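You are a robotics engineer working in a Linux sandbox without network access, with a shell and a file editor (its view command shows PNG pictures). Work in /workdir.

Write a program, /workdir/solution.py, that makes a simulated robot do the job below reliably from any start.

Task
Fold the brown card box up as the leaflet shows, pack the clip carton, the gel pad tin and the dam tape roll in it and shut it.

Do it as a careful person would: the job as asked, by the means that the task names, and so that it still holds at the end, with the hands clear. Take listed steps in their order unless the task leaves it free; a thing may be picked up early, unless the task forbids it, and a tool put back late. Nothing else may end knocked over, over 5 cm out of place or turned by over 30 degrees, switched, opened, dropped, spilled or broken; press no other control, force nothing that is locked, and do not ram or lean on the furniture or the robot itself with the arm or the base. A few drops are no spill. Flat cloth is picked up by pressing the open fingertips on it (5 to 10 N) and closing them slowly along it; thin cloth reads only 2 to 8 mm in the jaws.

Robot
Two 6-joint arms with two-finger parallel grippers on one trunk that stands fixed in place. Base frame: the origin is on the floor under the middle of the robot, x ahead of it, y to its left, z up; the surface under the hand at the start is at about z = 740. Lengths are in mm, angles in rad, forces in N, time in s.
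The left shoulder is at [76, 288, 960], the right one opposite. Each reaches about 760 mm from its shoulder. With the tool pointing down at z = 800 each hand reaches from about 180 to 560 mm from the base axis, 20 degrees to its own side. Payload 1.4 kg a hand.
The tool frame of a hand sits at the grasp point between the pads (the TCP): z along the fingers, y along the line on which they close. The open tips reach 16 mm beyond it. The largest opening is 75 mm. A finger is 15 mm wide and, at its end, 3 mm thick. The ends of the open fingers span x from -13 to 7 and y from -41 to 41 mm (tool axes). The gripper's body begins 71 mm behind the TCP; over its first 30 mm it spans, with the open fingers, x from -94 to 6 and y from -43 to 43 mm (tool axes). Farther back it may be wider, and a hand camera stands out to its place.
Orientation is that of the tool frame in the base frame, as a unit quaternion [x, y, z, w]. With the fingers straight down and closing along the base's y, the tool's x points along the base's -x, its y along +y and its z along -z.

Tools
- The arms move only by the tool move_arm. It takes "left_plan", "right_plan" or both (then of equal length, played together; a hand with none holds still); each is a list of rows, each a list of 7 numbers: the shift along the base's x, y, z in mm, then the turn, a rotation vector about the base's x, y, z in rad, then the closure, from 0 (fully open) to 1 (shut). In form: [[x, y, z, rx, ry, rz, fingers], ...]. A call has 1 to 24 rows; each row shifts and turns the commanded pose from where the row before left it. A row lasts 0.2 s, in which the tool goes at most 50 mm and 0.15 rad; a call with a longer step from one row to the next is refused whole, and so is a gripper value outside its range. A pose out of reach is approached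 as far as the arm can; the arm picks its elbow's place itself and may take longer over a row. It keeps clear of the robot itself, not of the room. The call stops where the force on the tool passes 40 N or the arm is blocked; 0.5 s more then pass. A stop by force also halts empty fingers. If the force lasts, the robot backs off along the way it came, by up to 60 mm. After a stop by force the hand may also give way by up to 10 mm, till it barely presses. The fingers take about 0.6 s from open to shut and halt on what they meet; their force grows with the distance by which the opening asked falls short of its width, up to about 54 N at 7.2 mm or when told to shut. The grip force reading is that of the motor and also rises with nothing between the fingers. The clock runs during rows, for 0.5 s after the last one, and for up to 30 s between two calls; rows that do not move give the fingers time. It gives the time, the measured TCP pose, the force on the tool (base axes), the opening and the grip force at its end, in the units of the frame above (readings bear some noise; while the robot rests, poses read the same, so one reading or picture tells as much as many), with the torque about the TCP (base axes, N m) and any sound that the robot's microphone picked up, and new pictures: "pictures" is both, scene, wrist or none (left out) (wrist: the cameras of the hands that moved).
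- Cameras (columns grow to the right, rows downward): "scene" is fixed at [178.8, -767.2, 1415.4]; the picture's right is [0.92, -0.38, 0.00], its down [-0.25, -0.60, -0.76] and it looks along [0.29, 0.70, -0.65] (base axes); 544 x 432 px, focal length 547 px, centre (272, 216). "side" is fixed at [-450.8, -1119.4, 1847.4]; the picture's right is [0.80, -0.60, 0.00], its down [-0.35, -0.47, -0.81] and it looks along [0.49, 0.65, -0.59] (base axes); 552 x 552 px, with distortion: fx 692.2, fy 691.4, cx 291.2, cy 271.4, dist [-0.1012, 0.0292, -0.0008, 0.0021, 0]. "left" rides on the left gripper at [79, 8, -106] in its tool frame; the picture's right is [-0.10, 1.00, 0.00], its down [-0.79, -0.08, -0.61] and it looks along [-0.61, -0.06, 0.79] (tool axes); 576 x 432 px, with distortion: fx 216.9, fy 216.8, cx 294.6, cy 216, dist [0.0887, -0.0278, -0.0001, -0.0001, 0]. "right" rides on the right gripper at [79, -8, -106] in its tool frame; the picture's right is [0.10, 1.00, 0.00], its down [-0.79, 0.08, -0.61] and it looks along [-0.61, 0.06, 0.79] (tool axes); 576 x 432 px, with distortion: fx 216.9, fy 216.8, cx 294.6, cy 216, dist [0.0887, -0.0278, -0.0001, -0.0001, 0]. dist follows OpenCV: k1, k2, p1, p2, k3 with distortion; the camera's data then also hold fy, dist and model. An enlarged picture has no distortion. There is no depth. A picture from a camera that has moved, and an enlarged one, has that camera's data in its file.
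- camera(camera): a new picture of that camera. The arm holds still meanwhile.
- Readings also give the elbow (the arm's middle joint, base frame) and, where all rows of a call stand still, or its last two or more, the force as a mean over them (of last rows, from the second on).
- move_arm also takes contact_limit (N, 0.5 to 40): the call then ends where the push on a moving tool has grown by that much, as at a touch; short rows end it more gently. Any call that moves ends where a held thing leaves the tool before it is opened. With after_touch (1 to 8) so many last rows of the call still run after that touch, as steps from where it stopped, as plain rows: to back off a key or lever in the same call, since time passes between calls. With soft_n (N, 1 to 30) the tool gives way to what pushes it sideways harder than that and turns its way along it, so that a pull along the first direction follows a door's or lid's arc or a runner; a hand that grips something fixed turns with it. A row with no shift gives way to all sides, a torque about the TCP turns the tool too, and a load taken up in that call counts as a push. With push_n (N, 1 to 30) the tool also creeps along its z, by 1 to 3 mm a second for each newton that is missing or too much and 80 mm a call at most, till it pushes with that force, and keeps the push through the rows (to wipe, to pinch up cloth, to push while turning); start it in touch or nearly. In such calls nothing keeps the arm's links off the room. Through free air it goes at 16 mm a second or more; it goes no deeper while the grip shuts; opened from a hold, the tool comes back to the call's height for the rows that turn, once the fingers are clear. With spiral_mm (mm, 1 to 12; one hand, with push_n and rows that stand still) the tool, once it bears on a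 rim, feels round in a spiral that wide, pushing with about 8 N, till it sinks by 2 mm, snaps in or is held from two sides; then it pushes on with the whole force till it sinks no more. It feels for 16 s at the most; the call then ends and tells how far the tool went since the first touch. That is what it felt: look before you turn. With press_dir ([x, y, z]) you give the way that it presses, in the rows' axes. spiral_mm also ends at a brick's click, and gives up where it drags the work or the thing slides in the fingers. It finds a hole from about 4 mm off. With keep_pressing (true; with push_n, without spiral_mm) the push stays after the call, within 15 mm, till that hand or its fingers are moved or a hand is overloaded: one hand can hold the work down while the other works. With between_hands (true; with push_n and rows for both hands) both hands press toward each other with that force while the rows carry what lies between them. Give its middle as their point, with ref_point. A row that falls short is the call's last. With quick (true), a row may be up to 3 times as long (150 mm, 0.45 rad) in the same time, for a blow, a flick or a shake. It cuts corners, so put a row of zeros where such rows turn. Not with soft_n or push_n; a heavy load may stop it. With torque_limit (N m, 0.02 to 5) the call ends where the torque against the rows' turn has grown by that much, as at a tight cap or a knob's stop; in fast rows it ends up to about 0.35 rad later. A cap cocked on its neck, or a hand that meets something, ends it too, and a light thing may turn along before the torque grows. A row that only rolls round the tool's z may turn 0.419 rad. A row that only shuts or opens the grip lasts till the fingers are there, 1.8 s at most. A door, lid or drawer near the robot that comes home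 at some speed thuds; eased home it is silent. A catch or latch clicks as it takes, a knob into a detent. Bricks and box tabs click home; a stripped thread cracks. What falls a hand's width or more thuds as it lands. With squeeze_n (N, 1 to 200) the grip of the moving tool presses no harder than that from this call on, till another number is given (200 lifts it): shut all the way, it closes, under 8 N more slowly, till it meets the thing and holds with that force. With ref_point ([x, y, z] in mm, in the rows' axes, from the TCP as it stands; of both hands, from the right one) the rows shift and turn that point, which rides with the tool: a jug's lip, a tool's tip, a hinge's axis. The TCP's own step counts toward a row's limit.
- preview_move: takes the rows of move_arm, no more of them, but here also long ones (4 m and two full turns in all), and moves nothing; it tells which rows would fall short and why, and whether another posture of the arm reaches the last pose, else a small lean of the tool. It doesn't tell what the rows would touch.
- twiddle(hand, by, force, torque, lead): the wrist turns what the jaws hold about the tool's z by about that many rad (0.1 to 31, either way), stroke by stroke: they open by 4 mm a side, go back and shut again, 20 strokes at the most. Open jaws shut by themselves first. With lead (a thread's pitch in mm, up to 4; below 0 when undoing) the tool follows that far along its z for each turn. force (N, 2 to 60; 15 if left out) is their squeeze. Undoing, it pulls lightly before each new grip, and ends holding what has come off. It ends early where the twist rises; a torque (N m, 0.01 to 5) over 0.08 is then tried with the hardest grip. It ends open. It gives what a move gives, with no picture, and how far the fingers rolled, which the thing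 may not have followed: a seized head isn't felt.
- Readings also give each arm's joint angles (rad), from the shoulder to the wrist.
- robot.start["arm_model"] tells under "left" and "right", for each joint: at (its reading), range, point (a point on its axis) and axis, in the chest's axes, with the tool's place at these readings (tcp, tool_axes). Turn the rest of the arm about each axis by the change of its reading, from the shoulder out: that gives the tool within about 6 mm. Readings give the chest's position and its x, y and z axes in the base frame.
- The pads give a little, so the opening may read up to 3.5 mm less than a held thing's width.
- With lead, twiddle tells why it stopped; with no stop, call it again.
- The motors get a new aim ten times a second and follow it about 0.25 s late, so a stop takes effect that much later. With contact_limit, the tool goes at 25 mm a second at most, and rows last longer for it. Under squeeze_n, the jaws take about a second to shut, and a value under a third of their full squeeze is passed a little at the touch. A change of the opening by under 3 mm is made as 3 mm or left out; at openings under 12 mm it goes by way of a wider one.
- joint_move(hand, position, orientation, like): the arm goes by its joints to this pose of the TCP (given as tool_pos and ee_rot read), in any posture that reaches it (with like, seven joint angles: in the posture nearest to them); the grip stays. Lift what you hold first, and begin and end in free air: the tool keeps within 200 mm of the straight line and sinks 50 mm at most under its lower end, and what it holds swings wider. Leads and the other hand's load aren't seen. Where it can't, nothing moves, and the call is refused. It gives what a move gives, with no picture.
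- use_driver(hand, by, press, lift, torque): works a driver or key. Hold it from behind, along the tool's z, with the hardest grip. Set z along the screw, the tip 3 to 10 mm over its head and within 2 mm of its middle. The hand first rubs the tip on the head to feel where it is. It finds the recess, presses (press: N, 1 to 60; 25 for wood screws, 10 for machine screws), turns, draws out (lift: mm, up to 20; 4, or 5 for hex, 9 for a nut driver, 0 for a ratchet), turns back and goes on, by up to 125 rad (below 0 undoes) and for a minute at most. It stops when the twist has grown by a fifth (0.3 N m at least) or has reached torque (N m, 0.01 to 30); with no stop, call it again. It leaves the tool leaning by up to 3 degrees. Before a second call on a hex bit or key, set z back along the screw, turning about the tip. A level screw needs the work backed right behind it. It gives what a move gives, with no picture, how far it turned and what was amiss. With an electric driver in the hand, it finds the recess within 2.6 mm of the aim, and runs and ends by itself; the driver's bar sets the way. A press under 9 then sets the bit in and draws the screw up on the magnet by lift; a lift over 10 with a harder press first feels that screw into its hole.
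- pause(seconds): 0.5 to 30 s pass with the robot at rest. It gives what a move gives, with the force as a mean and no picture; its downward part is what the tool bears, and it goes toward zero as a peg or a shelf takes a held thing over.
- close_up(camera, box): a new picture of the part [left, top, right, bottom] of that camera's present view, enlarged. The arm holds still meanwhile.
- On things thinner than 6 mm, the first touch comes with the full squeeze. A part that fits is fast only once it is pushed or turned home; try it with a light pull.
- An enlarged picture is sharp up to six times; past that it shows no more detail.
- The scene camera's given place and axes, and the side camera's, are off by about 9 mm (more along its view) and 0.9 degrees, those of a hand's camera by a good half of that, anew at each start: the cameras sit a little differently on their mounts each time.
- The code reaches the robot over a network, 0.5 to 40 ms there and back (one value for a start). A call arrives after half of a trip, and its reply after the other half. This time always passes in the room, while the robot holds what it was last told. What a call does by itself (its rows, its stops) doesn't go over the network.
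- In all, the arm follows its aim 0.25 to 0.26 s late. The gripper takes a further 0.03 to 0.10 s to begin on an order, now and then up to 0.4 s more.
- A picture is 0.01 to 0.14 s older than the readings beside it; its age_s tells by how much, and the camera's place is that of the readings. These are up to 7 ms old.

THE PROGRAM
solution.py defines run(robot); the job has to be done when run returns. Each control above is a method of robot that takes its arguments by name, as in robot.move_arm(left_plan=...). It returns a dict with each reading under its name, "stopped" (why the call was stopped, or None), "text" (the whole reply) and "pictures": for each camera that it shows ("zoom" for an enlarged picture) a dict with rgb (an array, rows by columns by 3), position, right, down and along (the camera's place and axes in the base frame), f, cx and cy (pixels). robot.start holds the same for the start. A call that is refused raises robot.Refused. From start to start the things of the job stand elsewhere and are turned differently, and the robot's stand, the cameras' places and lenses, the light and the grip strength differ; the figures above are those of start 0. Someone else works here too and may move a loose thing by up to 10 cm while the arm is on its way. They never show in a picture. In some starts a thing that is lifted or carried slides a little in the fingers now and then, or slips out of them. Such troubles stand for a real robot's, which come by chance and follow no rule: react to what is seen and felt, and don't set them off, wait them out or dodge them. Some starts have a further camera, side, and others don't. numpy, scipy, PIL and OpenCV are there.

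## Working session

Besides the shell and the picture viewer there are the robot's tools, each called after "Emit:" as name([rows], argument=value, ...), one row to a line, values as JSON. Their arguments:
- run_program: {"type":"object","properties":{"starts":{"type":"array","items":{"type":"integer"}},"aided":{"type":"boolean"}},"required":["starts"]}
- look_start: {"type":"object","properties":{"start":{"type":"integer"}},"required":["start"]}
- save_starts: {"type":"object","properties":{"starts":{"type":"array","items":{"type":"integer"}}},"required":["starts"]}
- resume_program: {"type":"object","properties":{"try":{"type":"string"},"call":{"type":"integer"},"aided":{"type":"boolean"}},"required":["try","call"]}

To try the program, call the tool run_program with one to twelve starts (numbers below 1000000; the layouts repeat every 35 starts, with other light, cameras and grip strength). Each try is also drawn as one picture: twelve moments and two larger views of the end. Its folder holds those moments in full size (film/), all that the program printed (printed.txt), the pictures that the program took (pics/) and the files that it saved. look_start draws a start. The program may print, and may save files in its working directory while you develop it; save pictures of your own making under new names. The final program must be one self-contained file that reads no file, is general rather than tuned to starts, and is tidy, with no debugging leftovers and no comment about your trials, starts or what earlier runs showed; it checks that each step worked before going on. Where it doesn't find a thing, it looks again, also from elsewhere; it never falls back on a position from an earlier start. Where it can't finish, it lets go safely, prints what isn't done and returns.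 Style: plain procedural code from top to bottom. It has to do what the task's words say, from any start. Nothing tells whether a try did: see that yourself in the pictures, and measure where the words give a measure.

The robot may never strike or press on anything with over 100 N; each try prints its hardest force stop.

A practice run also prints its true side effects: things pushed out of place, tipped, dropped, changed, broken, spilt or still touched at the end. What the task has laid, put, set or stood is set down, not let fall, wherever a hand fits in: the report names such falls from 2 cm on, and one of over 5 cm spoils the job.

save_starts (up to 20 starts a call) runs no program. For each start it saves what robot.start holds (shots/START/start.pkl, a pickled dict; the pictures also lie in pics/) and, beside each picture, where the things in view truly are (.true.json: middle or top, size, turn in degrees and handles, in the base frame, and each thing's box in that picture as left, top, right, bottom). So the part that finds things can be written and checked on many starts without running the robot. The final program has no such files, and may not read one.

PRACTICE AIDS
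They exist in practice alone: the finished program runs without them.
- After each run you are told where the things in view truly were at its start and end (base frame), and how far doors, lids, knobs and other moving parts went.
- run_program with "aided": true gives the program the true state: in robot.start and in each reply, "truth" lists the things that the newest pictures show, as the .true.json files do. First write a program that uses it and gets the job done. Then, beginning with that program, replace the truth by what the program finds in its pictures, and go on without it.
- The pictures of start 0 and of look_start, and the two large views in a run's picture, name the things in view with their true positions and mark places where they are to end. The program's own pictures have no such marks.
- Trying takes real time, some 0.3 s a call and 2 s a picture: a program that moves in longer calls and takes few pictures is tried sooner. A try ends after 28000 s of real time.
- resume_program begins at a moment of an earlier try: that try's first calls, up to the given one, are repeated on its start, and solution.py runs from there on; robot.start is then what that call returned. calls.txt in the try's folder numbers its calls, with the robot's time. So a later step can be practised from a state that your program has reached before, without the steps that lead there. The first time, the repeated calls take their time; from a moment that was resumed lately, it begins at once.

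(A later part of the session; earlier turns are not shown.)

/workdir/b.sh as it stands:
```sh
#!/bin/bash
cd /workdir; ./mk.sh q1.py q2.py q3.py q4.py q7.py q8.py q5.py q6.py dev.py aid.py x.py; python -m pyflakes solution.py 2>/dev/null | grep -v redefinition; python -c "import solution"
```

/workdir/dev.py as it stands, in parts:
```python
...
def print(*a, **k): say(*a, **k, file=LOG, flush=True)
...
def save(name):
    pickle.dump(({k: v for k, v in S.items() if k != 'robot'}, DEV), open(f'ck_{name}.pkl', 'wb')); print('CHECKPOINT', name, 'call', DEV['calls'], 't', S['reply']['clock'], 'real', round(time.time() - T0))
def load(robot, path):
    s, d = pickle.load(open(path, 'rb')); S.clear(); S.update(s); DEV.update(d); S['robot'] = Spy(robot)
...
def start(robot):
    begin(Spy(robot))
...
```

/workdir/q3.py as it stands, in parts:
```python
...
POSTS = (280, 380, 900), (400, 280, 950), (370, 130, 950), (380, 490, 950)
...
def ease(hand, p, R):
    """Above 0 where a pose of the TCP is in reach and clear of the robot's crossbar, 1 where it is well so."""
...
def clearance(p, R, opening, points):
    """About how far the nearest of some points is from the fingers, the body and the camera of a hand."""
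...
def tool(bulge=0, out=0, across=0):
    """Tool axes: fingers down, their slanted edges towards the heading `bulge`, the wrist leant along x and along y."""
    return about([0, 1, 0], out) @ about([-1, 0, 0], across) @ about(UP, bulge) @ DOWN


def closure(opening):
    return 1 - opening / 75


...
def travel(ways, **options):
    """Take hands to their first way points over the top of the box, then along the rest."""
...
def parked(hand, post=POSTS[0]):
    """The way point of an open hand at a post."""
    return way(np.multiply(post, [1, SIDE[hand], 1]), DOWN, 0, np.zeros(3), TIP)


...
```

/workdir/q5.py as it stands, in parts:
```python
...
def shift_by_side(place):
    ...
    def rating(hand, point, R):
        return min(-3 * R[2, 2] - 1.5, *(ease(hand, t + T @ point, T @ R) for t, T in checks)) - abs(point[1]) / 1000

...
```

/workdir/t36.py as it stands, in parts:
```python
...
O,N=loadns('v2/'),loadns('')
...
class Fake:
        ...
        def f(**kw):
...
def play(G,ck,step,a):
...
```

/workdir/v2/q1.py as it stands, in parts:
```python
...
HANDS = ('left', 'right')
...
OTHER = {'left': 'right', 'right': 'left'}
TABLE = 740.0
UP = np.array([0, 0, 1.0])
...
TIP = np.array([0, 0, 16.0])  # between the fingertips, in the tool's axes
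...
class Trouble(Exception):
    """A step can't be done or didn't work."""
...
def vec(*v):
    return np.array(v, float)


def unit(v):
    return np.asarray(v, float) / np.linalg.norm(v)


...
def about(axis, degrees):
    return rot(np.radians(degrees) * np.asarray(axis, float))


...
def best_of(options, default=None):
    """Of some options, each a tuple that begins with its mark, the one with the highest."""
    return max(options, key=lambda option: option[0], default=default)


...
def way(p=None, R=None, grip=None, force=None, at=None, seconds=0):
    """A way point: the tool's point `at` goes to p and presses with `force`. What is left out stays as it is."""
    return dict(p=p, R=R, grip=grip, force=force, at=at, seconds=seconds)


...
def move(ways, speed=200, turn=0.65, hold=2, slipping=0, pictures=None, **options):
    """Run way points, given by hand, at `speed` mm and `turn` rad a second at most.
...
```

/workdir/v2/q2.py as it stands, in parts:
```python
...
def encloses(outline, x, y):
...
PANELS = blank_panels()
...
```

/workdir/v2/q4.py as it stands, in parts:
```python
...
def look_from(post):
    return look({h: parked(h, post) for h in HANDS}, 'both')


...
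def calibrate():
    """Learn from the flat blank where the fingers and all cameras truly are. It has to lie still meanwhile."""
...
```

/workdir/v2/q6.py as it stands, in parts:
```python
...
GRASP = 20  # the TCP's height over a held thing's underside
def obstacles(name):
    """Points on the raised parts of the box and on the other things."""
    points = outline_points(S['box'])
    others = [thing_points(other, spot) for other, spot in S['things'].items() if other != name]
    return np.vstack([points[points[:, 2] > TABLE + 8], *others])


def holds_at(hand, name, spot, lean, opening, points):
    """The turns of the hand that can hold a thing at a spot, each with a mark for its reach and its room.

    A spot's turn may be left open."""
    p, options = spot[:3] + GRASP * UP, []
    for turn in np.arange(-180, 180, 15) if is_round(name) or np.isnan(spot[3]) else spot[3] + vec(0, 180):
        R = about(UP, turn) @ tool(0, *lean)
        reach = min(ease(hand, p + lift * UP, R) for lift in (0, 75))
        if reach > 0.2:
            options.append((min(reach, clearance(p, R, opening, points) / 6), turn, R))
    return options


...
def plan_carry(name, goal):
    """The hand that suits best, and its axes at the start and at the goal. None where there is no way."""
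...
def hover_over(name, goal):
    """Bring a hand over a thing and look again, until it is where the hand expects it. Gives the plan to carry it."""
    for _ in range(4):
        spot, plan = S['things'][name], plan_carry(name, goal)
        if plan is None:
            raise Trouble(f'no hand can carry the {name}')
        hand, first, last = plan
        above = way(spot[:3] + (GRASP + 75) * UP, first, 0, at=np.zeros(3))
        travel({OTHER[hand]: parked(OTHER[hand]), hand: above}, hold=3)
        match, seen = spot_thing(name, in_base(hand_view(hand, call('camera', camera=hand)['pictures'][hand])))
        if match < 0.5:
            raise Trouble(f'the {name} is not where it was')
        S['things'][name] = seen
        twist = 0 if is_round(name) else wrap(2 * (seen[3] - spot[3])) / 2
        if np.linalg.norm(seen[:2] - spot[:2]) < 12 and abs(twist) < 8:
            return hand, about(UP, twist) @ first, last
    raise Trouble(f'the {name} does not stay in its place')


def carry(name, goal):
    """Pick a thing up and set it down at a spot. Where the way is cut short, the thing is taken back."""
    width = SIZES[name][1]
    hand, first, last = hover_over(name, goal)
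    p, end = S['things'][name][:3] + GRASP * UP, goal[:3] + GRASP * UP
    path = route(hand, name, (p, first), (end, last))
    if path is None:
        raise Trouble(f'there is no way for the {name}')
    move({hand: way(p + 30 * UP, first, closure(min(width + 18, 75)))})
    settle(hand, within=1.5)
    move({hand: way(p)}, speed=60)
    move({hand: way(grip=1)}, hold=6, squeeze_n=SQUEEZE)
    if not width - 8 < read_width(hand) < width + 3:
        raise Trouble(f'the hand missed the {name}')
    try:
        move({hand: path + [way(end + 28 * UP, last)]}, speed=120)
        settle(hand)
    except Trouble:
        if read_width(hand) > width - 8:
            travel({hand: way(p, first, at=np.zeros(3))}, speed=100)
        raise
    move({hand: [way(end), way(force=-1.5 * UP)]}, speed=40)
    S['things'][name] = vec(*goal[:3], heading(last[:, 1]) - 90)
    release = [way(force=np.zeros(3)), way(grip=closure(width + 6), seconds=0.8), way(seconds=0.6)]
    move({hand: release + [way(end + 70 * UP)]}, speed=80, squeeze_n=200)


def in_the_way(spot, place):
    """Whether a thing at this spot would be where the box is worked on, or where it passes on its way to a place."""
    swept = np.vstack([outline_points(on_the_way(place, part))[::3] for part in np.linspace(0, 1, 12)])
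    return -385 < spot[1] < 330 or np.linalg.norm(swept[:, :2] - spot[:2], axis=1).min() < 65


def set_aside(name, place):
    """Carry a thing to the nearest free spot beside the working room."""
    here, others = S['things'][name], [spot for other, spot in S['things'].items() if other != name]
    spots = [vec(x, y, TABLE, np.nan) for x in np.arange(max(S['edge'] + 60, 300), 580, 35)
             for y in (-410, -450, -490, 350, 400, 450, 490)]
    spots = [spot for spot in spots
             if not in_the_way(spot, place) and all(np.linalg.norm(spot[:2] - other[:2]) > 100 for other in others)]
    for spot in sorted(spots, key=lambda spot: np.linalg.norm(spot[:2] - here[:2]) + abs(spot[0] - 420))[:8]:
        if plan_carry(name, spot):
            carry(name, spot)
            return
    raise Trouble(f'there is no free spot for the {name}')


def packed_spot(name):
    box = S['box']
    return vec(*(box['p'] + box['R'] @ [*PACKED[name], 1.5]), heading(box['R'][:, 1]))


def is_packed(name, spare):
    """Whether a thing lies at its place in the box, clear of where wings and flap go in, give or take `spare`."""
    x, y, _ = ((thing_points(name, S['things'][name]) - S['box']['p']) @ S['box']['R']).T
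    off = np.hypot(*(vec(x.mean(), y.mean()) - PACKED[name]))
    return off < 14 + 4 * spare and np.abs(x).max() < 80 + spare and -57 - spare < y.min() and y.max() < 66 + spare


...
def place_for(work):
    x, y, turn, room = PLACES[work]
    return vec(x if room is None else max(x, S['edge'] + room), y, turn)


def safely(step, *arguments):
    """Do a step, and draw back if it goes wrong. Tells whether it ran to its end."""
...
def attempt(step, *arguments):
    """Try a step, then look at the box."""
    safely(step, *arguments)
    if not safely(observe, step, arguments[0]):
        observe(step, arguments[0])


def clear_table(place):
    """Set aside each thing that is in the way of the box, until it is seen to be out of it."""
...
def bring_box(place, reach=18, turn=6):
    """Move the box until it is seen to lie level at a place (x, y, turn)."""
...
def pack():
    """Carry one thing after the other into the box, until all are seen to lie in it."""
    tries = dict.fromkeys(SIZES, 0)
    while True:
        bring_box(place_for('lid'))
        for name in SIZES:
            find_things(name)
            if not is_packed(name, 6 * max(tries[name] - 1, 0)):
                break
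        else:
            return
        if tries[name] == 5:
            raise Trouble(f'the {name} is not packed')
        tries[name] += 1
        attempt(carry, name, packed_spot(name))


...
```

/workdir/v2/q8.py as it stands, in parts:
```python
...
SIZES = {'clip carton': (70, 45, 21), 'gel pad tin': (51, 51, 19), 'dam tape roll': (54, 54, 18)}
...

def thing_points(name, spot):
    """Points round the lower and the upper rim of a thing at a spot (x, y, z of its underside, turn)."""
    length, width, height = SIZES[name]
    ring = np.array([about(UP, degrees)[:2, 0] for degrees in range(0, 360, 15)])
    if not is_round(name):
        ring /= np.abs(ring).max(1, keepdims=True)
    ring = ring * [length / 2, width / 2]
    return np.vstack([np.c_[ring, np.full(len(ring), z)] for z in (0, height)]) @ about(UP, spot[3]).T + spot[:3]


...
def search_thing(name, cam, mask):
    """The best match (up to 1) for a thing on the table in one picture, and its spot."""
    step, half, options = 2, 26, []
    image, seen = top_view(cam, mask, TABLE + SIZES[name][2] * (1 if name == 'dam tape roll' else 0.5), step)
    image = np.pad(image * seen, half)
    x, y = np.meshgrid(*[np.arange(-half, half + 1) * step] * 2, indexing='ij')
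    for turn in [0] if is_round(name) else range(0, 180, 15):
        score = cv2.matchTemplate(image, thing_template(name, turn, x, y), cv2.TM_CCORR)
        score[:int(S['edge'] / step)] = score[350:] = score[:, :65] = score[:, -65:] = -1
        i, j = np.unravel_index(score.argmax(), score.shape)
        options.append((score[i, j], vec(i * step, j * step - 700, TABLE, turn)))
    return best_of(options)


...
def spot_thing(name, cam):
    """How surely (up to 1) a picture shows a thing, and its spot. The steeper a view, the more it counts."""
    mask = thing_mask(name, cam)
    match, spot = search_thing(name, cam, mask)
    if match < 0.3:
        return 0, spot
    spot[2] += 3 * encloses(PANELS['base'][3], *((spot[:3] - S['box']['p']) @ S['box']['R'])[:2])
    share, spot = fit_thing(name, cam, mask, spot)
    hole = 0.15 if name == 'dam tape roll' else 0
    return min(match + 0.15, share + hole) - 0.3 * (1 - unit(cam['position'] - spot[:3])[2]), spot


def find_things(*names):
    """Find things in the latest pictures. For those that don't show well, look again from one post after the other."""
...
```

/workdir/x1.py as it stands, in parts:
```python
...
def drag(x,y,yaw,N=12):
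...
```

```bash
cd /workdir && cat > t37.py <<'E'
from t36 import *
from collections import Counter
C=Counter()
for d in sorted(sum([glob.glob(f'runs/{a}_*') for a in ('089','095')],[])):
    for l in open(d+'/log.txt'):
        if not (l.startswith('>') and 'shift_by_side' in l): continue
        c=l.split()[1]; ck,dev=pickle.load(open(f'{d}/ck_{c}.pkl','rb')); step,arg=dev['step'].split(' ',1)
        arg=(np.array([float(x) for x in arg.strip('[]').split()]),); out=[]
        for G in (O,N):
            got=[]
            og=G.setdefault('og',G['grip_card'])
            def gc(h,*a):
                S=G['S']; b=S['box']; p=(S['arm'][h]['p']-b['p'])@b['R']; R=b['R'].T@S['arm'][h]['R']
                got.append(f"{h} {np.round(p[:2]).tolist()} bulge {-R[1,0]:+.0f} lean {np.degrees(np.arctan2(-R[1,2],-R[2,2])):.0f} from {round(G['heading'](b['R'][:,0])/30)*30}")
            G['grip_card']=gc; play(G,ck,step,arg); out+=got
        C[tuple(out)]+=1
for k,v in C.most_common(): print(v,k)
E
python t37.py
```

```text
6 ('right [87.0, 0.0] bulge +1 lean -30 from -90', 'right [87.0, 0.0] bulge +1 lean -15 from -90')
6 ('right [87.0, 0.0] bulge +1 lean -15 from -90', 'right [87.0, 0.0] bulge +1 lean -15 from -90')
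4 ('right [87.0, -0.0] bulge +1 lean -15 from -90', 'right [87.0, -0.0] bulge +1 lean -15 from -90')
3 ('left [-87.0, -0.0] bulge -1 lean -0 from 0', 'left [87.0, -0.0] bulge -1 lean 30 from 0')
3 ('right [87.0, -0.0] bulge +1 lean -30 from -90', 'right [87.0, -0.0] bulge +1 lean -15 from -90')
2 ('right [87.0, 0.0] bulge +1 lean -15 from -90', 'right [87.0, 25.0] bulge +1 lean -30 from -90')
1 ('left [-87.0, -0.0] bulge -1 lean 15 from 0', 'left [-87.0, -0.0] bulge -1 lean 15 from 0')
1 ('right [87.0, -0.0] bulge +1 lean -15 from -90', 'right [87.0, 25.0] bulge +1 lean -15 from -90')
1 ('right [-87.0, 25.0] bulge +1 lean -15 from -90', 'right [87.0, 25.0] bulge +1 lean -30 from -90')
1 ('left [-87.0, 0.0] bulge -1 lean -0 from 0', 'left [87.0, 25.0] bulge -1 lean 30 from 0')
1 ('right [87.0, -0.0] bulge +1 lean -15 from -90', 'right [87.0, 25.0] bulge +1 lean -30 from -90')
1 ('left [-87.0, 0.0] bulge -1 lean -0 from 0', 'left [87.0, 0.0] bulge -1 lean 30 from 0')
1 ('left [-87.0, -0.0] bulge -1 lean -0 from 0', 'left [-87.0, -0.0] bulge -1 lean 15 from 0')
```

```bash
cd /workdir && python - <<'E'
s=open('q5.py').read()
s=s.replace("return min(-3 * R[2, 2] - 1.5, *(ease(hand, t + T @ point, T @ R) for t, T in checks)) - abs(point[1]) / 1000",
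 "return min(ease(hand, t + T @ point, T @ R) for t, T in checks) - 1.5 * (1 + R[2, 2]) - abs(point[1]) / 150")
open('q5.py','w').write(s)
E
python t37.py; python t36.py shift_by_side 089 095 | awk '{printf "%s/%s ", $3, $9}' | head -c 600
```

```text
8 ('right [87.0, 0.0] bulge +1 lean -15 from -90', 'right [87.0, 0.0] bulge +1 lean -15 from -90')
6 ('right [87.0, 0.0] bulge +1 lean -30 from -90', 'right [87.0, 0.0] bulge +1 lean -15 from -90')
5 ('right [87.0, -0.0] bulge +1 lean -15 from -90', 'right [87.0, -0.0] bulge +1 lean -15 from -90')
3 ('right [87.0, -0.0] bulge +1 lean -30 from -90', 'right [87.0, -0.0] bulge +1 lean -15 from -90')
2 ('left [-87.0, -0.0] bulge -1 lean -0 from 0', 'left [-87.0, -0.0] bulge -1 lean -0 from 0')
2 ('left [-87.0, 0.0] bulge -1 lean -0 from 0', 'left [-87.0, 0.0] bulge -1 lean -0 from 0')
1 ('left [-87.0, -0.0] bulge -1 lean -0 from 0', 'right [-87.0, -0.0] bulge +1 lean -0 from 0')
1 ('left [-87.0, -0.0] bulge -1 lean 15 from 0', 'left [-87.0, -0.0] bulge -1 lean 15 from 0')
1 ('right [87.0, -0.0] bulge +1 lean -15 from -90', 'right [87.0, 25.0] bulge +1 lean -15 from -90')
1 ('left [-87.0, -0.0] bulge -1 lean -0 from 0', 'left [87.0, -0.0] bulge -1 lean 30 from 0')
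1 ('right [-87.0, 25.0] bulge +1 lean -15 from -90', 'right [87.0, -0.0] bulge +1 lean -15 from -90')
10/-> 43/-> 48/-> 14/58 38/55 96/-> 34/59 40/-> 49/-> 41/-> 36/104 8/50 32/-> 46/-> 13/56 45/-> 43/43 16/-> 8/48 43/-> 39/-> 52/52 48/48 7/-> 45/-> 7/45 47/47 13/56 44/44 46/46 49/49 
```

```bash
cd /workdir && grep -n "def top_view" -A16 q2.py q7.py; sed -n '/^def observe/,$p' q7.py; cat diff2.py | head -40
```

```text
q2.py:178:def top_view(cam, image, z, step):
q2.py-179-    """An image of the camera laid onto the plane at height z, rows along x and columns along y, and what is in view."""
q2.py-180-    x, y = np.meshgrid(np.arange(0, 950, step), np.arange(-700, 700, step), indexing='ij')
q2.py-181-    pixels = project(cam, np.stack([x, y, np.full(x.shape, z)], -1))
q2.py-182-    uv = np.float32(pixels - 0.5)
q2.py-183-    return cv2.remap(image, uv[..., 0], uv[..., 1], cv2.INTER_LINEAR), in_picture(cam, pixels, 1)
q2.py-184-
q2.py-185-
q2.py-186-def peaks(strength, offsets, nearness):
q2.py-187-    """For each row of edge strengths, the offset of its best peak, and the strengths before, on and after that."""
q2.py-188-    k = np.clip((strength * np.exp(-0.5 * (offsets / nearness) ** 2)).argmax(1), 1, len(offsets) - 2)
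q2.py-189-    a, b, c = (strength[np.arange(len(k)), k + i] for i in (-1, 0, 1))
q2.py-190-    return offsets[k] + np.clip(0.25 * (a - c) / np.minimum(a - 2 * b + c, -1e-6), -0.5, 0.5), a, b, c
q2.py-191-
q2.py-192-
q2.py-193-def search_box(cam, box):
q2.py-194-    """The box, found by its outline anywhere on the table, and how well that matches (up to 1)."""
def observe(step, name):
    """Look at the box after a step. Where it isn't as expected, search nearby, then all over, also from elsewhere."""
    expected = S['box']
    for post in POSTS[:3]:
        hands = look({h: looking(h) for h in HANDS if h not in S['busy']}, 'wrist')
        S['cams'] = [scene_camera(enlarged(scene_camera(S['lens']['scene']), outline_points(S['box']))), *hands]
        cams = [prepared(cam) for cam in S['cams']]
        box, share = fit_box(cams, S['box'], step, name)
        if share < 0.65:
            nearby = fit_box(cams, climb(cams, expected, step, name), step, name)
            box, share = max((box, share), nearby, key=lambda fit: fit[1])
        if share > 0.45:
            S['box'] = box
            return
        if S['busy']:
            back_off()
        S['box'] = search_box(look_from(post)[0], expected)[0]
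    S['box'] = expected
    raise Trouble('the box is not to be made out')
import sys,pickle,glob,copy,numpy as np
def loadns(d):
    G={}; exec(compile(''.join(open(f'/workdir/{d}{f}.py').read() for f in 'q1 q2 q3 q4 q7 q8 q5 q6'.split()),d+'all','exec'),G); return G
O,N=loadns('old/'),loadns('')
from collections import Counter
res=Counter()
for d in sys.argv[1:]:
    for f in sorted(glob.glob(f'runs/{d}/obs_*.pkl')):
        o=pickle.load(open(f,'rb')); out=[]
        for G in (O,N):
            G['S'].clear(); G['S'].update(copy.deepcopy(o['S']))
            if o['kind']=='box':
                cams=[G['prepared'](c) for c in o['cams']]; b,share=G['fit_box'](cams,o['expected'],G[o['stepname']],o['name'])
                out.append(np.r_[b['p'],b['R'].ravel(),b['angles'],share])
            else:
                out.append(np.concatenate([np.r_[G['spot_thing'](n,c)] for n in G['SIZES'] for c in o['cams']]))
        same=np.allclose(*out,atol=1e-3); res[o['kind'],same]+=1
        if not same: print(f,o['kind'],np.abs(out[0]-out[1]).max())
print(res)
```

View /workdir/start0/pics/000_side.png

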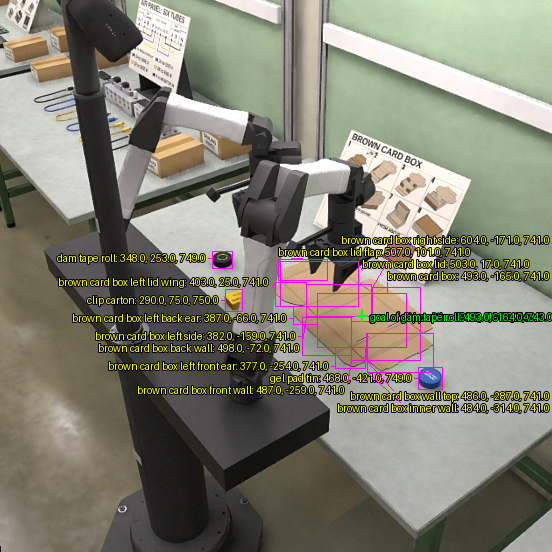

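```bash
cd /workdir && python - <<'E'
s=open('q6.py').read()
s=s.replace("reach = min(ease(hand, p + lift * UP, R) for lift in (0, 75))","reach = min(ease(hand, p + lift, R) for lift in (0, 20 * UP, hovering(R)))")
s=s.replace('''def holds_at(''','''def hovering(R):
    """From a hold to where the hand waits and looks: back along fingers that point at the robot, else straight up."""
    return 75 * (-R[:, 2] if R[0, 2] < 0 else UP)


def holds_at(''')
s=s.replace("above = way(spot[:3] + (GRASP + 75) * UP, first, 0, at=np.zeros(3))","above = way(spot[:3] + GRASP * UP + hovering(first), first, 0, at=np.zeros(3))")
s=s.replace("move({hand: way(p + 30 * UP, first, closure(min(width + 18, 75)))})","move({hand: way(p + 0.4 * hovering(first), first, closure(min(width + 18, 75)))})")
s=s.replace("move({hand: release + [way(end + 70 * UP)]}, speed=80, squeeze_n=200)","move({hand: release + [way(end + 70 * UP)]}, speed=80, squeeze_n=200)")
s=s.replace('''def in_the_way(''','''def drag(name, goal):
    """Draw a thing that no hand can take some way towards a goal, with the shut fingertips on its top."""
    spot, points, options = S['things'][name], obstacles(name), []
    shift = (goal[:3] - spot[:3]) * [1, 1, 0]
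    first = spot[:3] + SIZES[name][2] * UP + 8 * unit(shift)
    last = first + shift * min(90 / np.linalg.norm(shift), 1)
    for hand in HANDS:
        for R in [about(UP, turn) @ tool(0, out) for turn in range(-180, 180, 15) for out in (0, 15, -15, 30, -30, -45)]:
            reach = min(ease(hand, p - R @ TIP, R) for p in (first + 0.4 * hovering(R), first, last))
            if reach > 0:
                room = min(clearance(p - R @ TIP, R, 0, points) for p in (first, last))
                options.append((min(reach, room / 6) - (1 + R[2, 2]), hand, R))
    mark, hand, R = best_of(options, [-1] * 3)
    if mark < -0.25:
        raise Trouble(f'no hand reaches the {name}')
    travel({OTHER[hand]: parked(OTHER[hand]), hand: way(first + 0.4 * hovering(R), R, 1, at=TIP)})
    move({hand: [way(first), way(force=-6 * UP)]}, speed=40)
    move({hand: way(last, force=3 * unit(shift) - 6 * UP)}, speed=60)
    move({hand: [way(force=np.zeros(3)), way(last + 0.4 * hovering(R))]}, speed=80)


def in_the_way(''')
s=s.replace('''    """Carry a thing to the nearest free spot beside the working room."""''','''    """Carry a thing to the nearest free spot beside the working room, or else draw it nearer to the hands."""''')
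s=s.replace('''            carry(name, spot)
            return
    raise Trouble(f'there is no free spot for the {name}')
''','''            carry(name, spot)
            return
    drag(name, vec(430, np.clip(here[1], -450, 450), TABLE))
''')
s=s.replace('''def is_packed(''','''def put_in(name):
    """Carry a thing to its place in the box. Where no hand can, get it to where one can."""
    goal = packed_spot(name)
    if plan_carry(name, goal):
        carry(name, goal)
    elif is_in_box(S['things'][name]):
        drag(name, goal)
    else:
        set_aside(name, place_for('lid'))


def is_packed(''')
s=s.replace("attempt(carry, name, packed_spot(name))","attempt(put_in, name)")
open('q6.py','w').write(s)
s=open('q8.py').read()
s=s.replace('''def thing_points(''','''def is_in_box(spot):
    return encloses(PANELS['base'][3], *((spot[:3] - S['box']['p']) @ S['box']['R'])[:2])


def thing_points(''')
s=s.replace("spot[2] += 3 * encloses(PANELS['base'][3], *((spot[:3] - S['box']['p']) @ S['box']['R'])[:2])","spot[2] += 3 * is_in_box(spot)")
s=s.replace("score[350:] = score[:, :65] = score[:, -65:] = -1","score[380:] = score[:, :40] = score[:, -40:] = -1")
open('q8.py','w').write(s)
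E
grep -n "__name__\|is carry\|is set_aside\|step is\|step in\|set_aside\|carry" q7.py q2.py q4.py; cat > t38.py <<'E'
"""search region: v2 against current on recorded looks"""
import sys,pickle,glob,copy,numpy as np
from multiprocessing import Pool
from t36 import O,N
def job(f):
    o=pickle.load(open(f,'rb')); out=[]
    if o['kind']=='box': return out
    for n in ([o['name']] if o['kind']=='thing' else O['SIZES']):
        for i,c in enumerate(o['cams']):
            r=[]
            for G in (O,N):
                G['S'].clear(); G['S'].update(copy.deepcopy(o['S'])); r.append(G['spot_thing'](n,c))
            if abs(r[0][0]-r[1][0])>0.02 or np.abs(r[0][1]-r[1][1]).max()>3:
                if max(r[0][0],r[1][0])>0.35: out.append(f"{f[5:]} {n} cam{i} {r[0][0]:.2f} {r[0][1]} -> {r[1][0]:.2f} {r[1][1]} true {o['things'].get(n)}")
    return out
fs=sorted(sum([glob.glob(f'runs/{a}_*/obs_*.pkl') for a in sys.argv[1:]],[]))
with Pool(8) as p:
    for o in p.imap(job,fs):
        for l in o: print(l)
print(len(fs))
E
nproc; time python t38.py 095 089 | tail -40
```

```text
q7.py:36:    before, behind = (card_along(frames, cam['position'], points + step * aside) for step in (-0.5, 3))
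q7.py:41:    tangent, outward = (project(cam, (points + step)[seen]) - pixels[seen] for step in (along, aside))
q7.py:103:        slopes = np.column_stack([misfits(values + step) - errors for step in np.eye(len(values)) / 100]) * 100
q7.py:115:    if step in (roll_front, press_tabs) and not S['locked']:
q7.py:120:    if step is shut_lid:
q7.py:125:    if step is raise_back:
q7.py:128:    if step in (pry_up, push_over, fold_ear, fold_wing, fold_flap):
q7.py:129:        loose = {name: 5, PANELS[name][0]: 1.5} if step is fold_ear else {name: 5}
q2.py:227:        for step in np.stack(np.meshgrid(*[np.linspace(-span, span, n) for n in (11, 11, 5)]), -1).reshape(-1, 3):
q2.py:321:    slopes = np.column_stack([calibration_errors(values + step) - errors for step in np.diag(steps)])
2
Still running in the background as job /tmp/bash_jobs.1000/d315438e428c (pid 15222).
```

```bash
cat /tmp/bash_jobs.1000/d315438e428c/stdout | tail -42 | cut -c1-220; cat /tmp/bash_jobs.1000/d315438e428c/stderr | tail
```

```text
q7.py:36:    before, behind = (card_along(frames, cam['position'], points + step * aside) for step in (-0.5, 3))
q7.py:41:    tangent, outward = (project(cam, (points + step)[seen]) - pixels[seen] for step in (along, aside))
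q7.py:103:        slopes = np.column_stack([misfits(values + step) - errors for step in np.eye(len(values)) / 100]) * 100
q7.py:115:    if step in (roll_front, press_tabs) and not S['locked']:
q7.py:120:    if step is shut_lid:
q7.py:125:    if step is raise_back:
q7.py:128:    if step in (pry_up, push_over, fold_ear, fold_wing, fold_flap):
q7.py:129:        loose = {name: 5, PANELS[name][0]: 1.5} if step is fold_ear else {name: 5}
q2.py:227:        for step in np.stack(np.meshgrid(*[np.linspace(-span, span, n) for n in (11, 11, 5)]), -1).reshape(-1, 3):
q2.py:321:    slopes = np.column_stack([calibration_errors(values + step) - errors for step in np.diag(steps)])
2
089_start77/obs_001.pkl clip carton cam2 0.00 [ 284. -132.  740.    0.] -> 0.68 [ 402. -612.  740.   64.] true [ 501. -139.  740.   42.]
089_start82/obs_001.pkl clip carton cam1 0.00 [338. 568. 740.   0.] -> 0.50 [344. 604. 740.  -5.] true [ 433. -305.  740.   31.]
089_start82/obs_003.pkl clip carton cam1 0.00 [370. 568. 740.  60.] -> 0.55 [362. 608. 740. 119.] true [ 398. -410.  740.   30.]
089_start82/obs_005.pkl clip carton cam1 0.00 [390. 568. 740.  30.] -> 0.47 [366. 600. 740.   7.] true [ 398. -410.  740.   30.]
089_start82/obs_007.pkl clip carton cam1 0.00 [328. 568. 740.  90.] -> 0.54 [371. 606. 740.  86.] true [ 398. -410.  740.   30.]
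089_start82/obs_029.pkl clip carton cam1 0.00 [328. 568. 740.  90.] -> 0.54 [342. 596. 740.   0.] true [ 398. -410.  740.   30.]
095_start112/obs_001.pkl clip carton cam2 0.00 [ 346. -570.  740.   90.] -> 0.78 [ 406. -612.  740.   70.] true [ 501. -139.  740.   42.]
095_start121/obs_003.pkl clip carton cam0 0.36 [ 547. -566.  740.   91.] -> 0.37 [ 552. -592.  740.  104.] true [ 411. -408.  740. -136.]
095_start121/obs_007.pkl clip carton cam0 0.00 [ 334. -570.  740.   30.] -> 0.47 [ 536. -602.  740.    4.] true [ 411. -408.  740. -136.]
095_start121/obs_050.pkl clip carton cam2 0.56 [ 416. -545.  740.  -16.] -> 0.67 [ 370. -606.  740.    0.] true [437. -23. 742. -92.]
095_start124/obs_001.pkl clip carton cam1 0.00 [396. 568. 740.  15.] -> 0.62 [392. 600. 740. 100.] true [ 331. -407.  740.  138.]
095_start124/obs_003.pkl clip carton cam1 0.00 [394. 568. 740.   0.] -> 0.64 [392. 598. 740.  94.] true [ 331. -407.  740.  138.]
095_start124/obs_005.pkl clip carton cam1 0.00 [406. 568. 740.  90.] -> 0.68 [390. 602. 740. 111.] true [ 331. -407.  740.  138.]
095_start124/obs_029.pkl clip carton cam1 0.37 [394. 582. 740. 119.] -> 0.63 [394. 600. 740.  99.] true [ 331. -407.  740.  138.]
095_start125/obs_003.pkl clip carton cam0 0.56 [622. 582. 740. 159.] -> 0.77 [448. 598. 740. 119.] true [ 305. -404.  740.  161.]
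095_start125/obs_003.pkl clip carton cam1 0.00 [266. 568. 740. 165.] -> 0.79 [384. 600. 740. 109.] true [ 305. -404.  740.  161.]
095_start125/obs_032.pkl clip carton cam0 0.59 [620. 582. 740. 156.] -> 0.72 [448. 598. 740. 119.] true [ 305. -404.  740.  161.]
095_start125/obs_032.pkl clip carton cam1 0.39 [278. 582. 740. 153.] -> 0.79 [386. 596. 740. 107.] true [ 305. -404.  740.  161.]
1107

real	14m45.469s
user	21m11.887s
sys	7m18.537s
```

```bash
cd /workdir && sed -i 's/score\[380:\] = score\[:, :40\] = score\[:, -40:\] = -1/score[380:] = score[:, :65] = score[:, -65:] = -1/' q8.py && cat > t39.py <<'E'
"""coverage of set_aside: C carried, D dragged, . neither; with the commanded gap to the crossbar"""
from t36 import *
import time
G=N; S=G['S']; vec=G['vec']
ck=pickle.load(open('runs/095_start122/ck_23.pkl','rb'))[0]
G['spot_thing']=lambda n,cam:(1,S['things'][n]); G['in_base']=lambda v:None; G['hand_view']=lambda h,p:None
oc,od=G['carry'],G['drag']; kind=[]
G['carry']=lambda *a:(kind.append('C'),oc(*a)); G['drag']=lambda *a:(kind.append('D'),od(*a))
def case(name,x,y,t):
    c=copy.deepcopy(ck); c['things']={name:vec(x,y,740,t)}; c['box']=G['flat_box'](450,250 if y<0 else -250,0); c['edge']=160
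    global Fake
    F=Fake.__init__
    def init(s,G_,w): F(s,G_,G['SIZES'][name][1])
    Fake.__init__=init; kind.clear(); t0=time.time()
    r,e,_=play(G,c,'set_aside',(name,G['place_for']('sides'))); Fake.__init__=F
    return f"{''.join(kind) or '-'}{'!' if e else ''}{min(r.gaps,default=0):3.0f}/{time.time()-t0:.0f}s"+(' '+e[:30] if e and 'no hand reaches' not in e else '')
for name,turns in eval(sys.argv[1]):
  for x in eval(sys.argv[2]):
    print(name[:4],x,' | '.join(' '.join(case(name,x,y,t) for t in turns) for y in eval(sys.argv[3])),flush=True)
E
timeout 570 python t39.py "[('gel pad tin',[0]),('clip carton',[0,50,90,141])]" "(185,200,225,660,694,730)" "(-20,-174,300)"
```

```text
Traceback (most recent call last):
  File "/workdir/t39.py", line 19, in <module>
    print(name[:4],x,' | '.join(' '.join(case(name,x,y,t) for t in turns) for y in eval(sys.argv[3])),flush=True)
                     ~~~~~~~~~~^^^^^^^^^^^^^^^^^^^^^^^^^^^^^^^^^^^^^^^^^^^^^^^^^^^^^^^^^^^^^^^^^^^^^^
  File "/workdir/t39.py", line 19, in <genexpr>
    print(name[:4],x,' | '.join(' '.join(case(name,x,y,t) for t in turns) for y in eval(sys.argv[3])),flush=True)
                                ~~~~~~~~^^^^^^^^^^^^^^^^^^^^^^^^^^^^^^^^^
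  File "/workdir/t39.py", line 19, in <genexpr>
    print(name[:4],x,' | '.join(' '.join(case(name,x,y,t) for t in turns) for y in eval(sys.argv[3])),flush=True)
                                         ~~~~^^^^^^^^^^^^
  File "/workdir/t39.py", line 15, in case
    r,e,_=play(G,c,'set_aside',(name,G['place_for']('sides'))); Fake.__init__=F
          ~~~~^^^^^^^^^^^^^^^^^^^^^^^^^^^^^^^^^^^^^^^^^^^^^^^^
  File "/workdir/t36.py", line 38, in play
    try: G[step](*a); end=''
         ~~~~~~~^^^^
  File "all", line 1876, in set_aside
  File "all", line 1783, in plan_carry
  File "all", line 1751, in holds_at
  File "all", line 734, in clearance
ValueError: zero-size array to reduction operation minimum which has no identity
```

```bash
cd /workdir && sed -i "s/c\['things'\]={name:vec(x,y,740,t)}/c['things']={name:vec(x,y,740,t),'dam tape roll':vec(560,520,740,0)}/" t39.py && timeout 570 python t39.py "[('gel pad tin',[0]),('clip carton',[0,50,90,141])]" "(185,200,225,660,694,730)" "(-20,-174,300)"
```

```text
gel  185 C 14/19s | C 15/13s | C 14/12s
gel  200 C 22/19s | C 23/18s | C 20/14s
gel  225 C 26/23s | C 43/20s | C 44/14s
gel  660 D114/12s | C109/8s | C113/9s
gel  694 D!  0/10s | C104/5s | C105/5s
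gel  730 D!  0/9s | D114/10s | D113/11s
clip 185 C 14/3s D 17/7s D 17/6s D 17/8s | C 15/4s D 22/6s D 22/6s D 22/7s | C 14/3s D 24/4s D 24/5s D 24/4s
clip 200 C 22/5s D 16/6s D 16/6s D 16/7s | C 23/4s D 28/6s D 28/5s D 28/5s | C 20/4s D 25/4s D 25/5s D 25/4s
clip 225 C 23/5s C 19/4s C 10/3s C 27/5s | C 43/5s C 22/5s D 37/6s C 27/4s | C 44/4s C 20/4s C 11/3s C 28/4s
clip 660 D114/2s D114/2s D114/2s D114/2s | C105/2s C114/2s D114/2s C114/2s | C105/3s C113/2s D113/2s C113/3s
clip 694 D!  0/2s D!  0/2s D!  0/2s D!  0/2s | C107/2s C114/2s D114/2s C114/2s | C105/2s C113/2s D113/2s C113/2s
clip 730 D!  0/2s D!  0/1s D!  0/1s D!  0/1s | D114/2s D114/2s D114/2s D114/2s | D113/2s D113/2s D113/2s D113/2s
```

```bash
cd /workdir && python - <<'E'
s=open('q6.py').read()
old=s[s.index("    for hand in HANDS:\n        for R in [about(UP, turn) @ tool(0, out)"):s.index("    travel({OTHER[hand]: parked(OTHER[hand]), hand: way(first + 0.4")]
new='''    leans = (0, 0), (15, 0), (-15, 0), (30, 0), (-30, 0), (0, 30), (0, 45), (0, 60)
    for R in [about(UP, turn) @ tool(0, *lean) for turn in range(-180, 180, 15) for lean in leans]:
        room = min(clearance(p - R @ TIP, R, 0, points) for p in (first, last)) / 6
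        for hand in HANDS:
            mark = min(room, *(ease(hand, p - R @ TIP, R) for p in (first + 0.4 * hovering(R), first, last)))
            if mark > 0.1:
                options.append((mark - R[2, 2], hand, R))
    if not options:
        raise Trouble(f'no hand reaches the {name}')
    _, hand, R = best_of(options)
'''
s=s.replace(old,new)
open('q6.py','w').write(s)
E
timeout 570 python t39.py "[('clip carton',[0,90])]" "(175,185,200,225,660,694,730,755)" "(-20,-174,300,-480)"
```

```text
clip 175 D 14/8s D 14/7s | D 13/7s D 13/6s | D 14/4s D 14/5s | D 26/4s C 15/4s
clip 185 C 14/3s D 17/6s | C 15/3s D 22/6s | C 14/3s D 24/5s | C 15/3s C 18/4s
clip 200 C 22/4s D 16/6s | C 23/4s D 28/5s | C 20/4s D 25/5s | C 29/5s C 26/4s
clip 225 C 23/4s C 10/3s | C 43/4s D 37/6s | C 44/4s C 11/2s | C 38/1s C 38/6s
clip 660 D113/2s D113/2s | C105/2s D114/2s | C105/3s D113/2s | C114/2s D114/2s
clip 694 D114/2s D114/2s | C107/2s D114/2s | C105/3s D113/2s | D114/2s D114/2s
clip 730 D113/2s D113/2s | D114/2s D114/2s | D113/2s D113/2s | D114/2s D114/2s
clip 755 D114/2s D114/2s | D114/2s D114/2s | D113/2s D113/2s | D114/2s D114/2s
```

```bash
cd /workdir && grep -h "^edge\|edge " runs/09[15]_*/log.txt | cut -c1-20 | head -0; for d in runs/089_* runs/095_*; do echo -n "$(basename $d | sed 's/.*start//'):$(grep -h -o 'edge [0-9]*' $d/log.txt | head -1 | cut -c6-) "; done; cat > x.py <<'E'
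def awkward(name, x, y, turn):
    first = vec(np.clip(x, 270, 560), y, TABLE, turn)
    if plan_carry(name, first): safely(carry, name, first)
    else: print('no plan', name, first)
    for _ in range(3):
        S['cams'] = look_from(POSTS[0]); find_things(name)
        if abs(S['things'][name][0] - x) > 12: safely(drag, name, vec(x, y, TABLE))
def run(robot):
    start(robot); calibrate(); find_things(*SIZES)
    clear_table(place_for('sides')); bring_box(place_for('sides'), 12, 5)
    near = S['edge'] < 200
    if near:
        awkward('clip carton', S['edge'] + 36, -330, 90); awkward('gel pad tin', S['edge'] + 34, 320, np.nan)
        awkward('dam tape roll', 735, -230, np.nan)
    else:
        awkward('clip carton', 705, -200, 90); awkward('gel pad tin', 735, 250, np.nan); awkward('dam tape roll', 700, 60, np.nan)
    print('AWKWARD'); S['cams'] = look_from(POSTS[0]); save('awk')
    clear_table(place_for('sides'))
E
./b.sh
```

```text
70:180 71:176 73:176 74:320 75:284 76:276 77:284 78:224 79:228 80:172 82:180 84:324 107:172 110:284 112:284 116:224 118:220 119:328 120:184 121:160 122:224 124:232 125:216 127:172 
```

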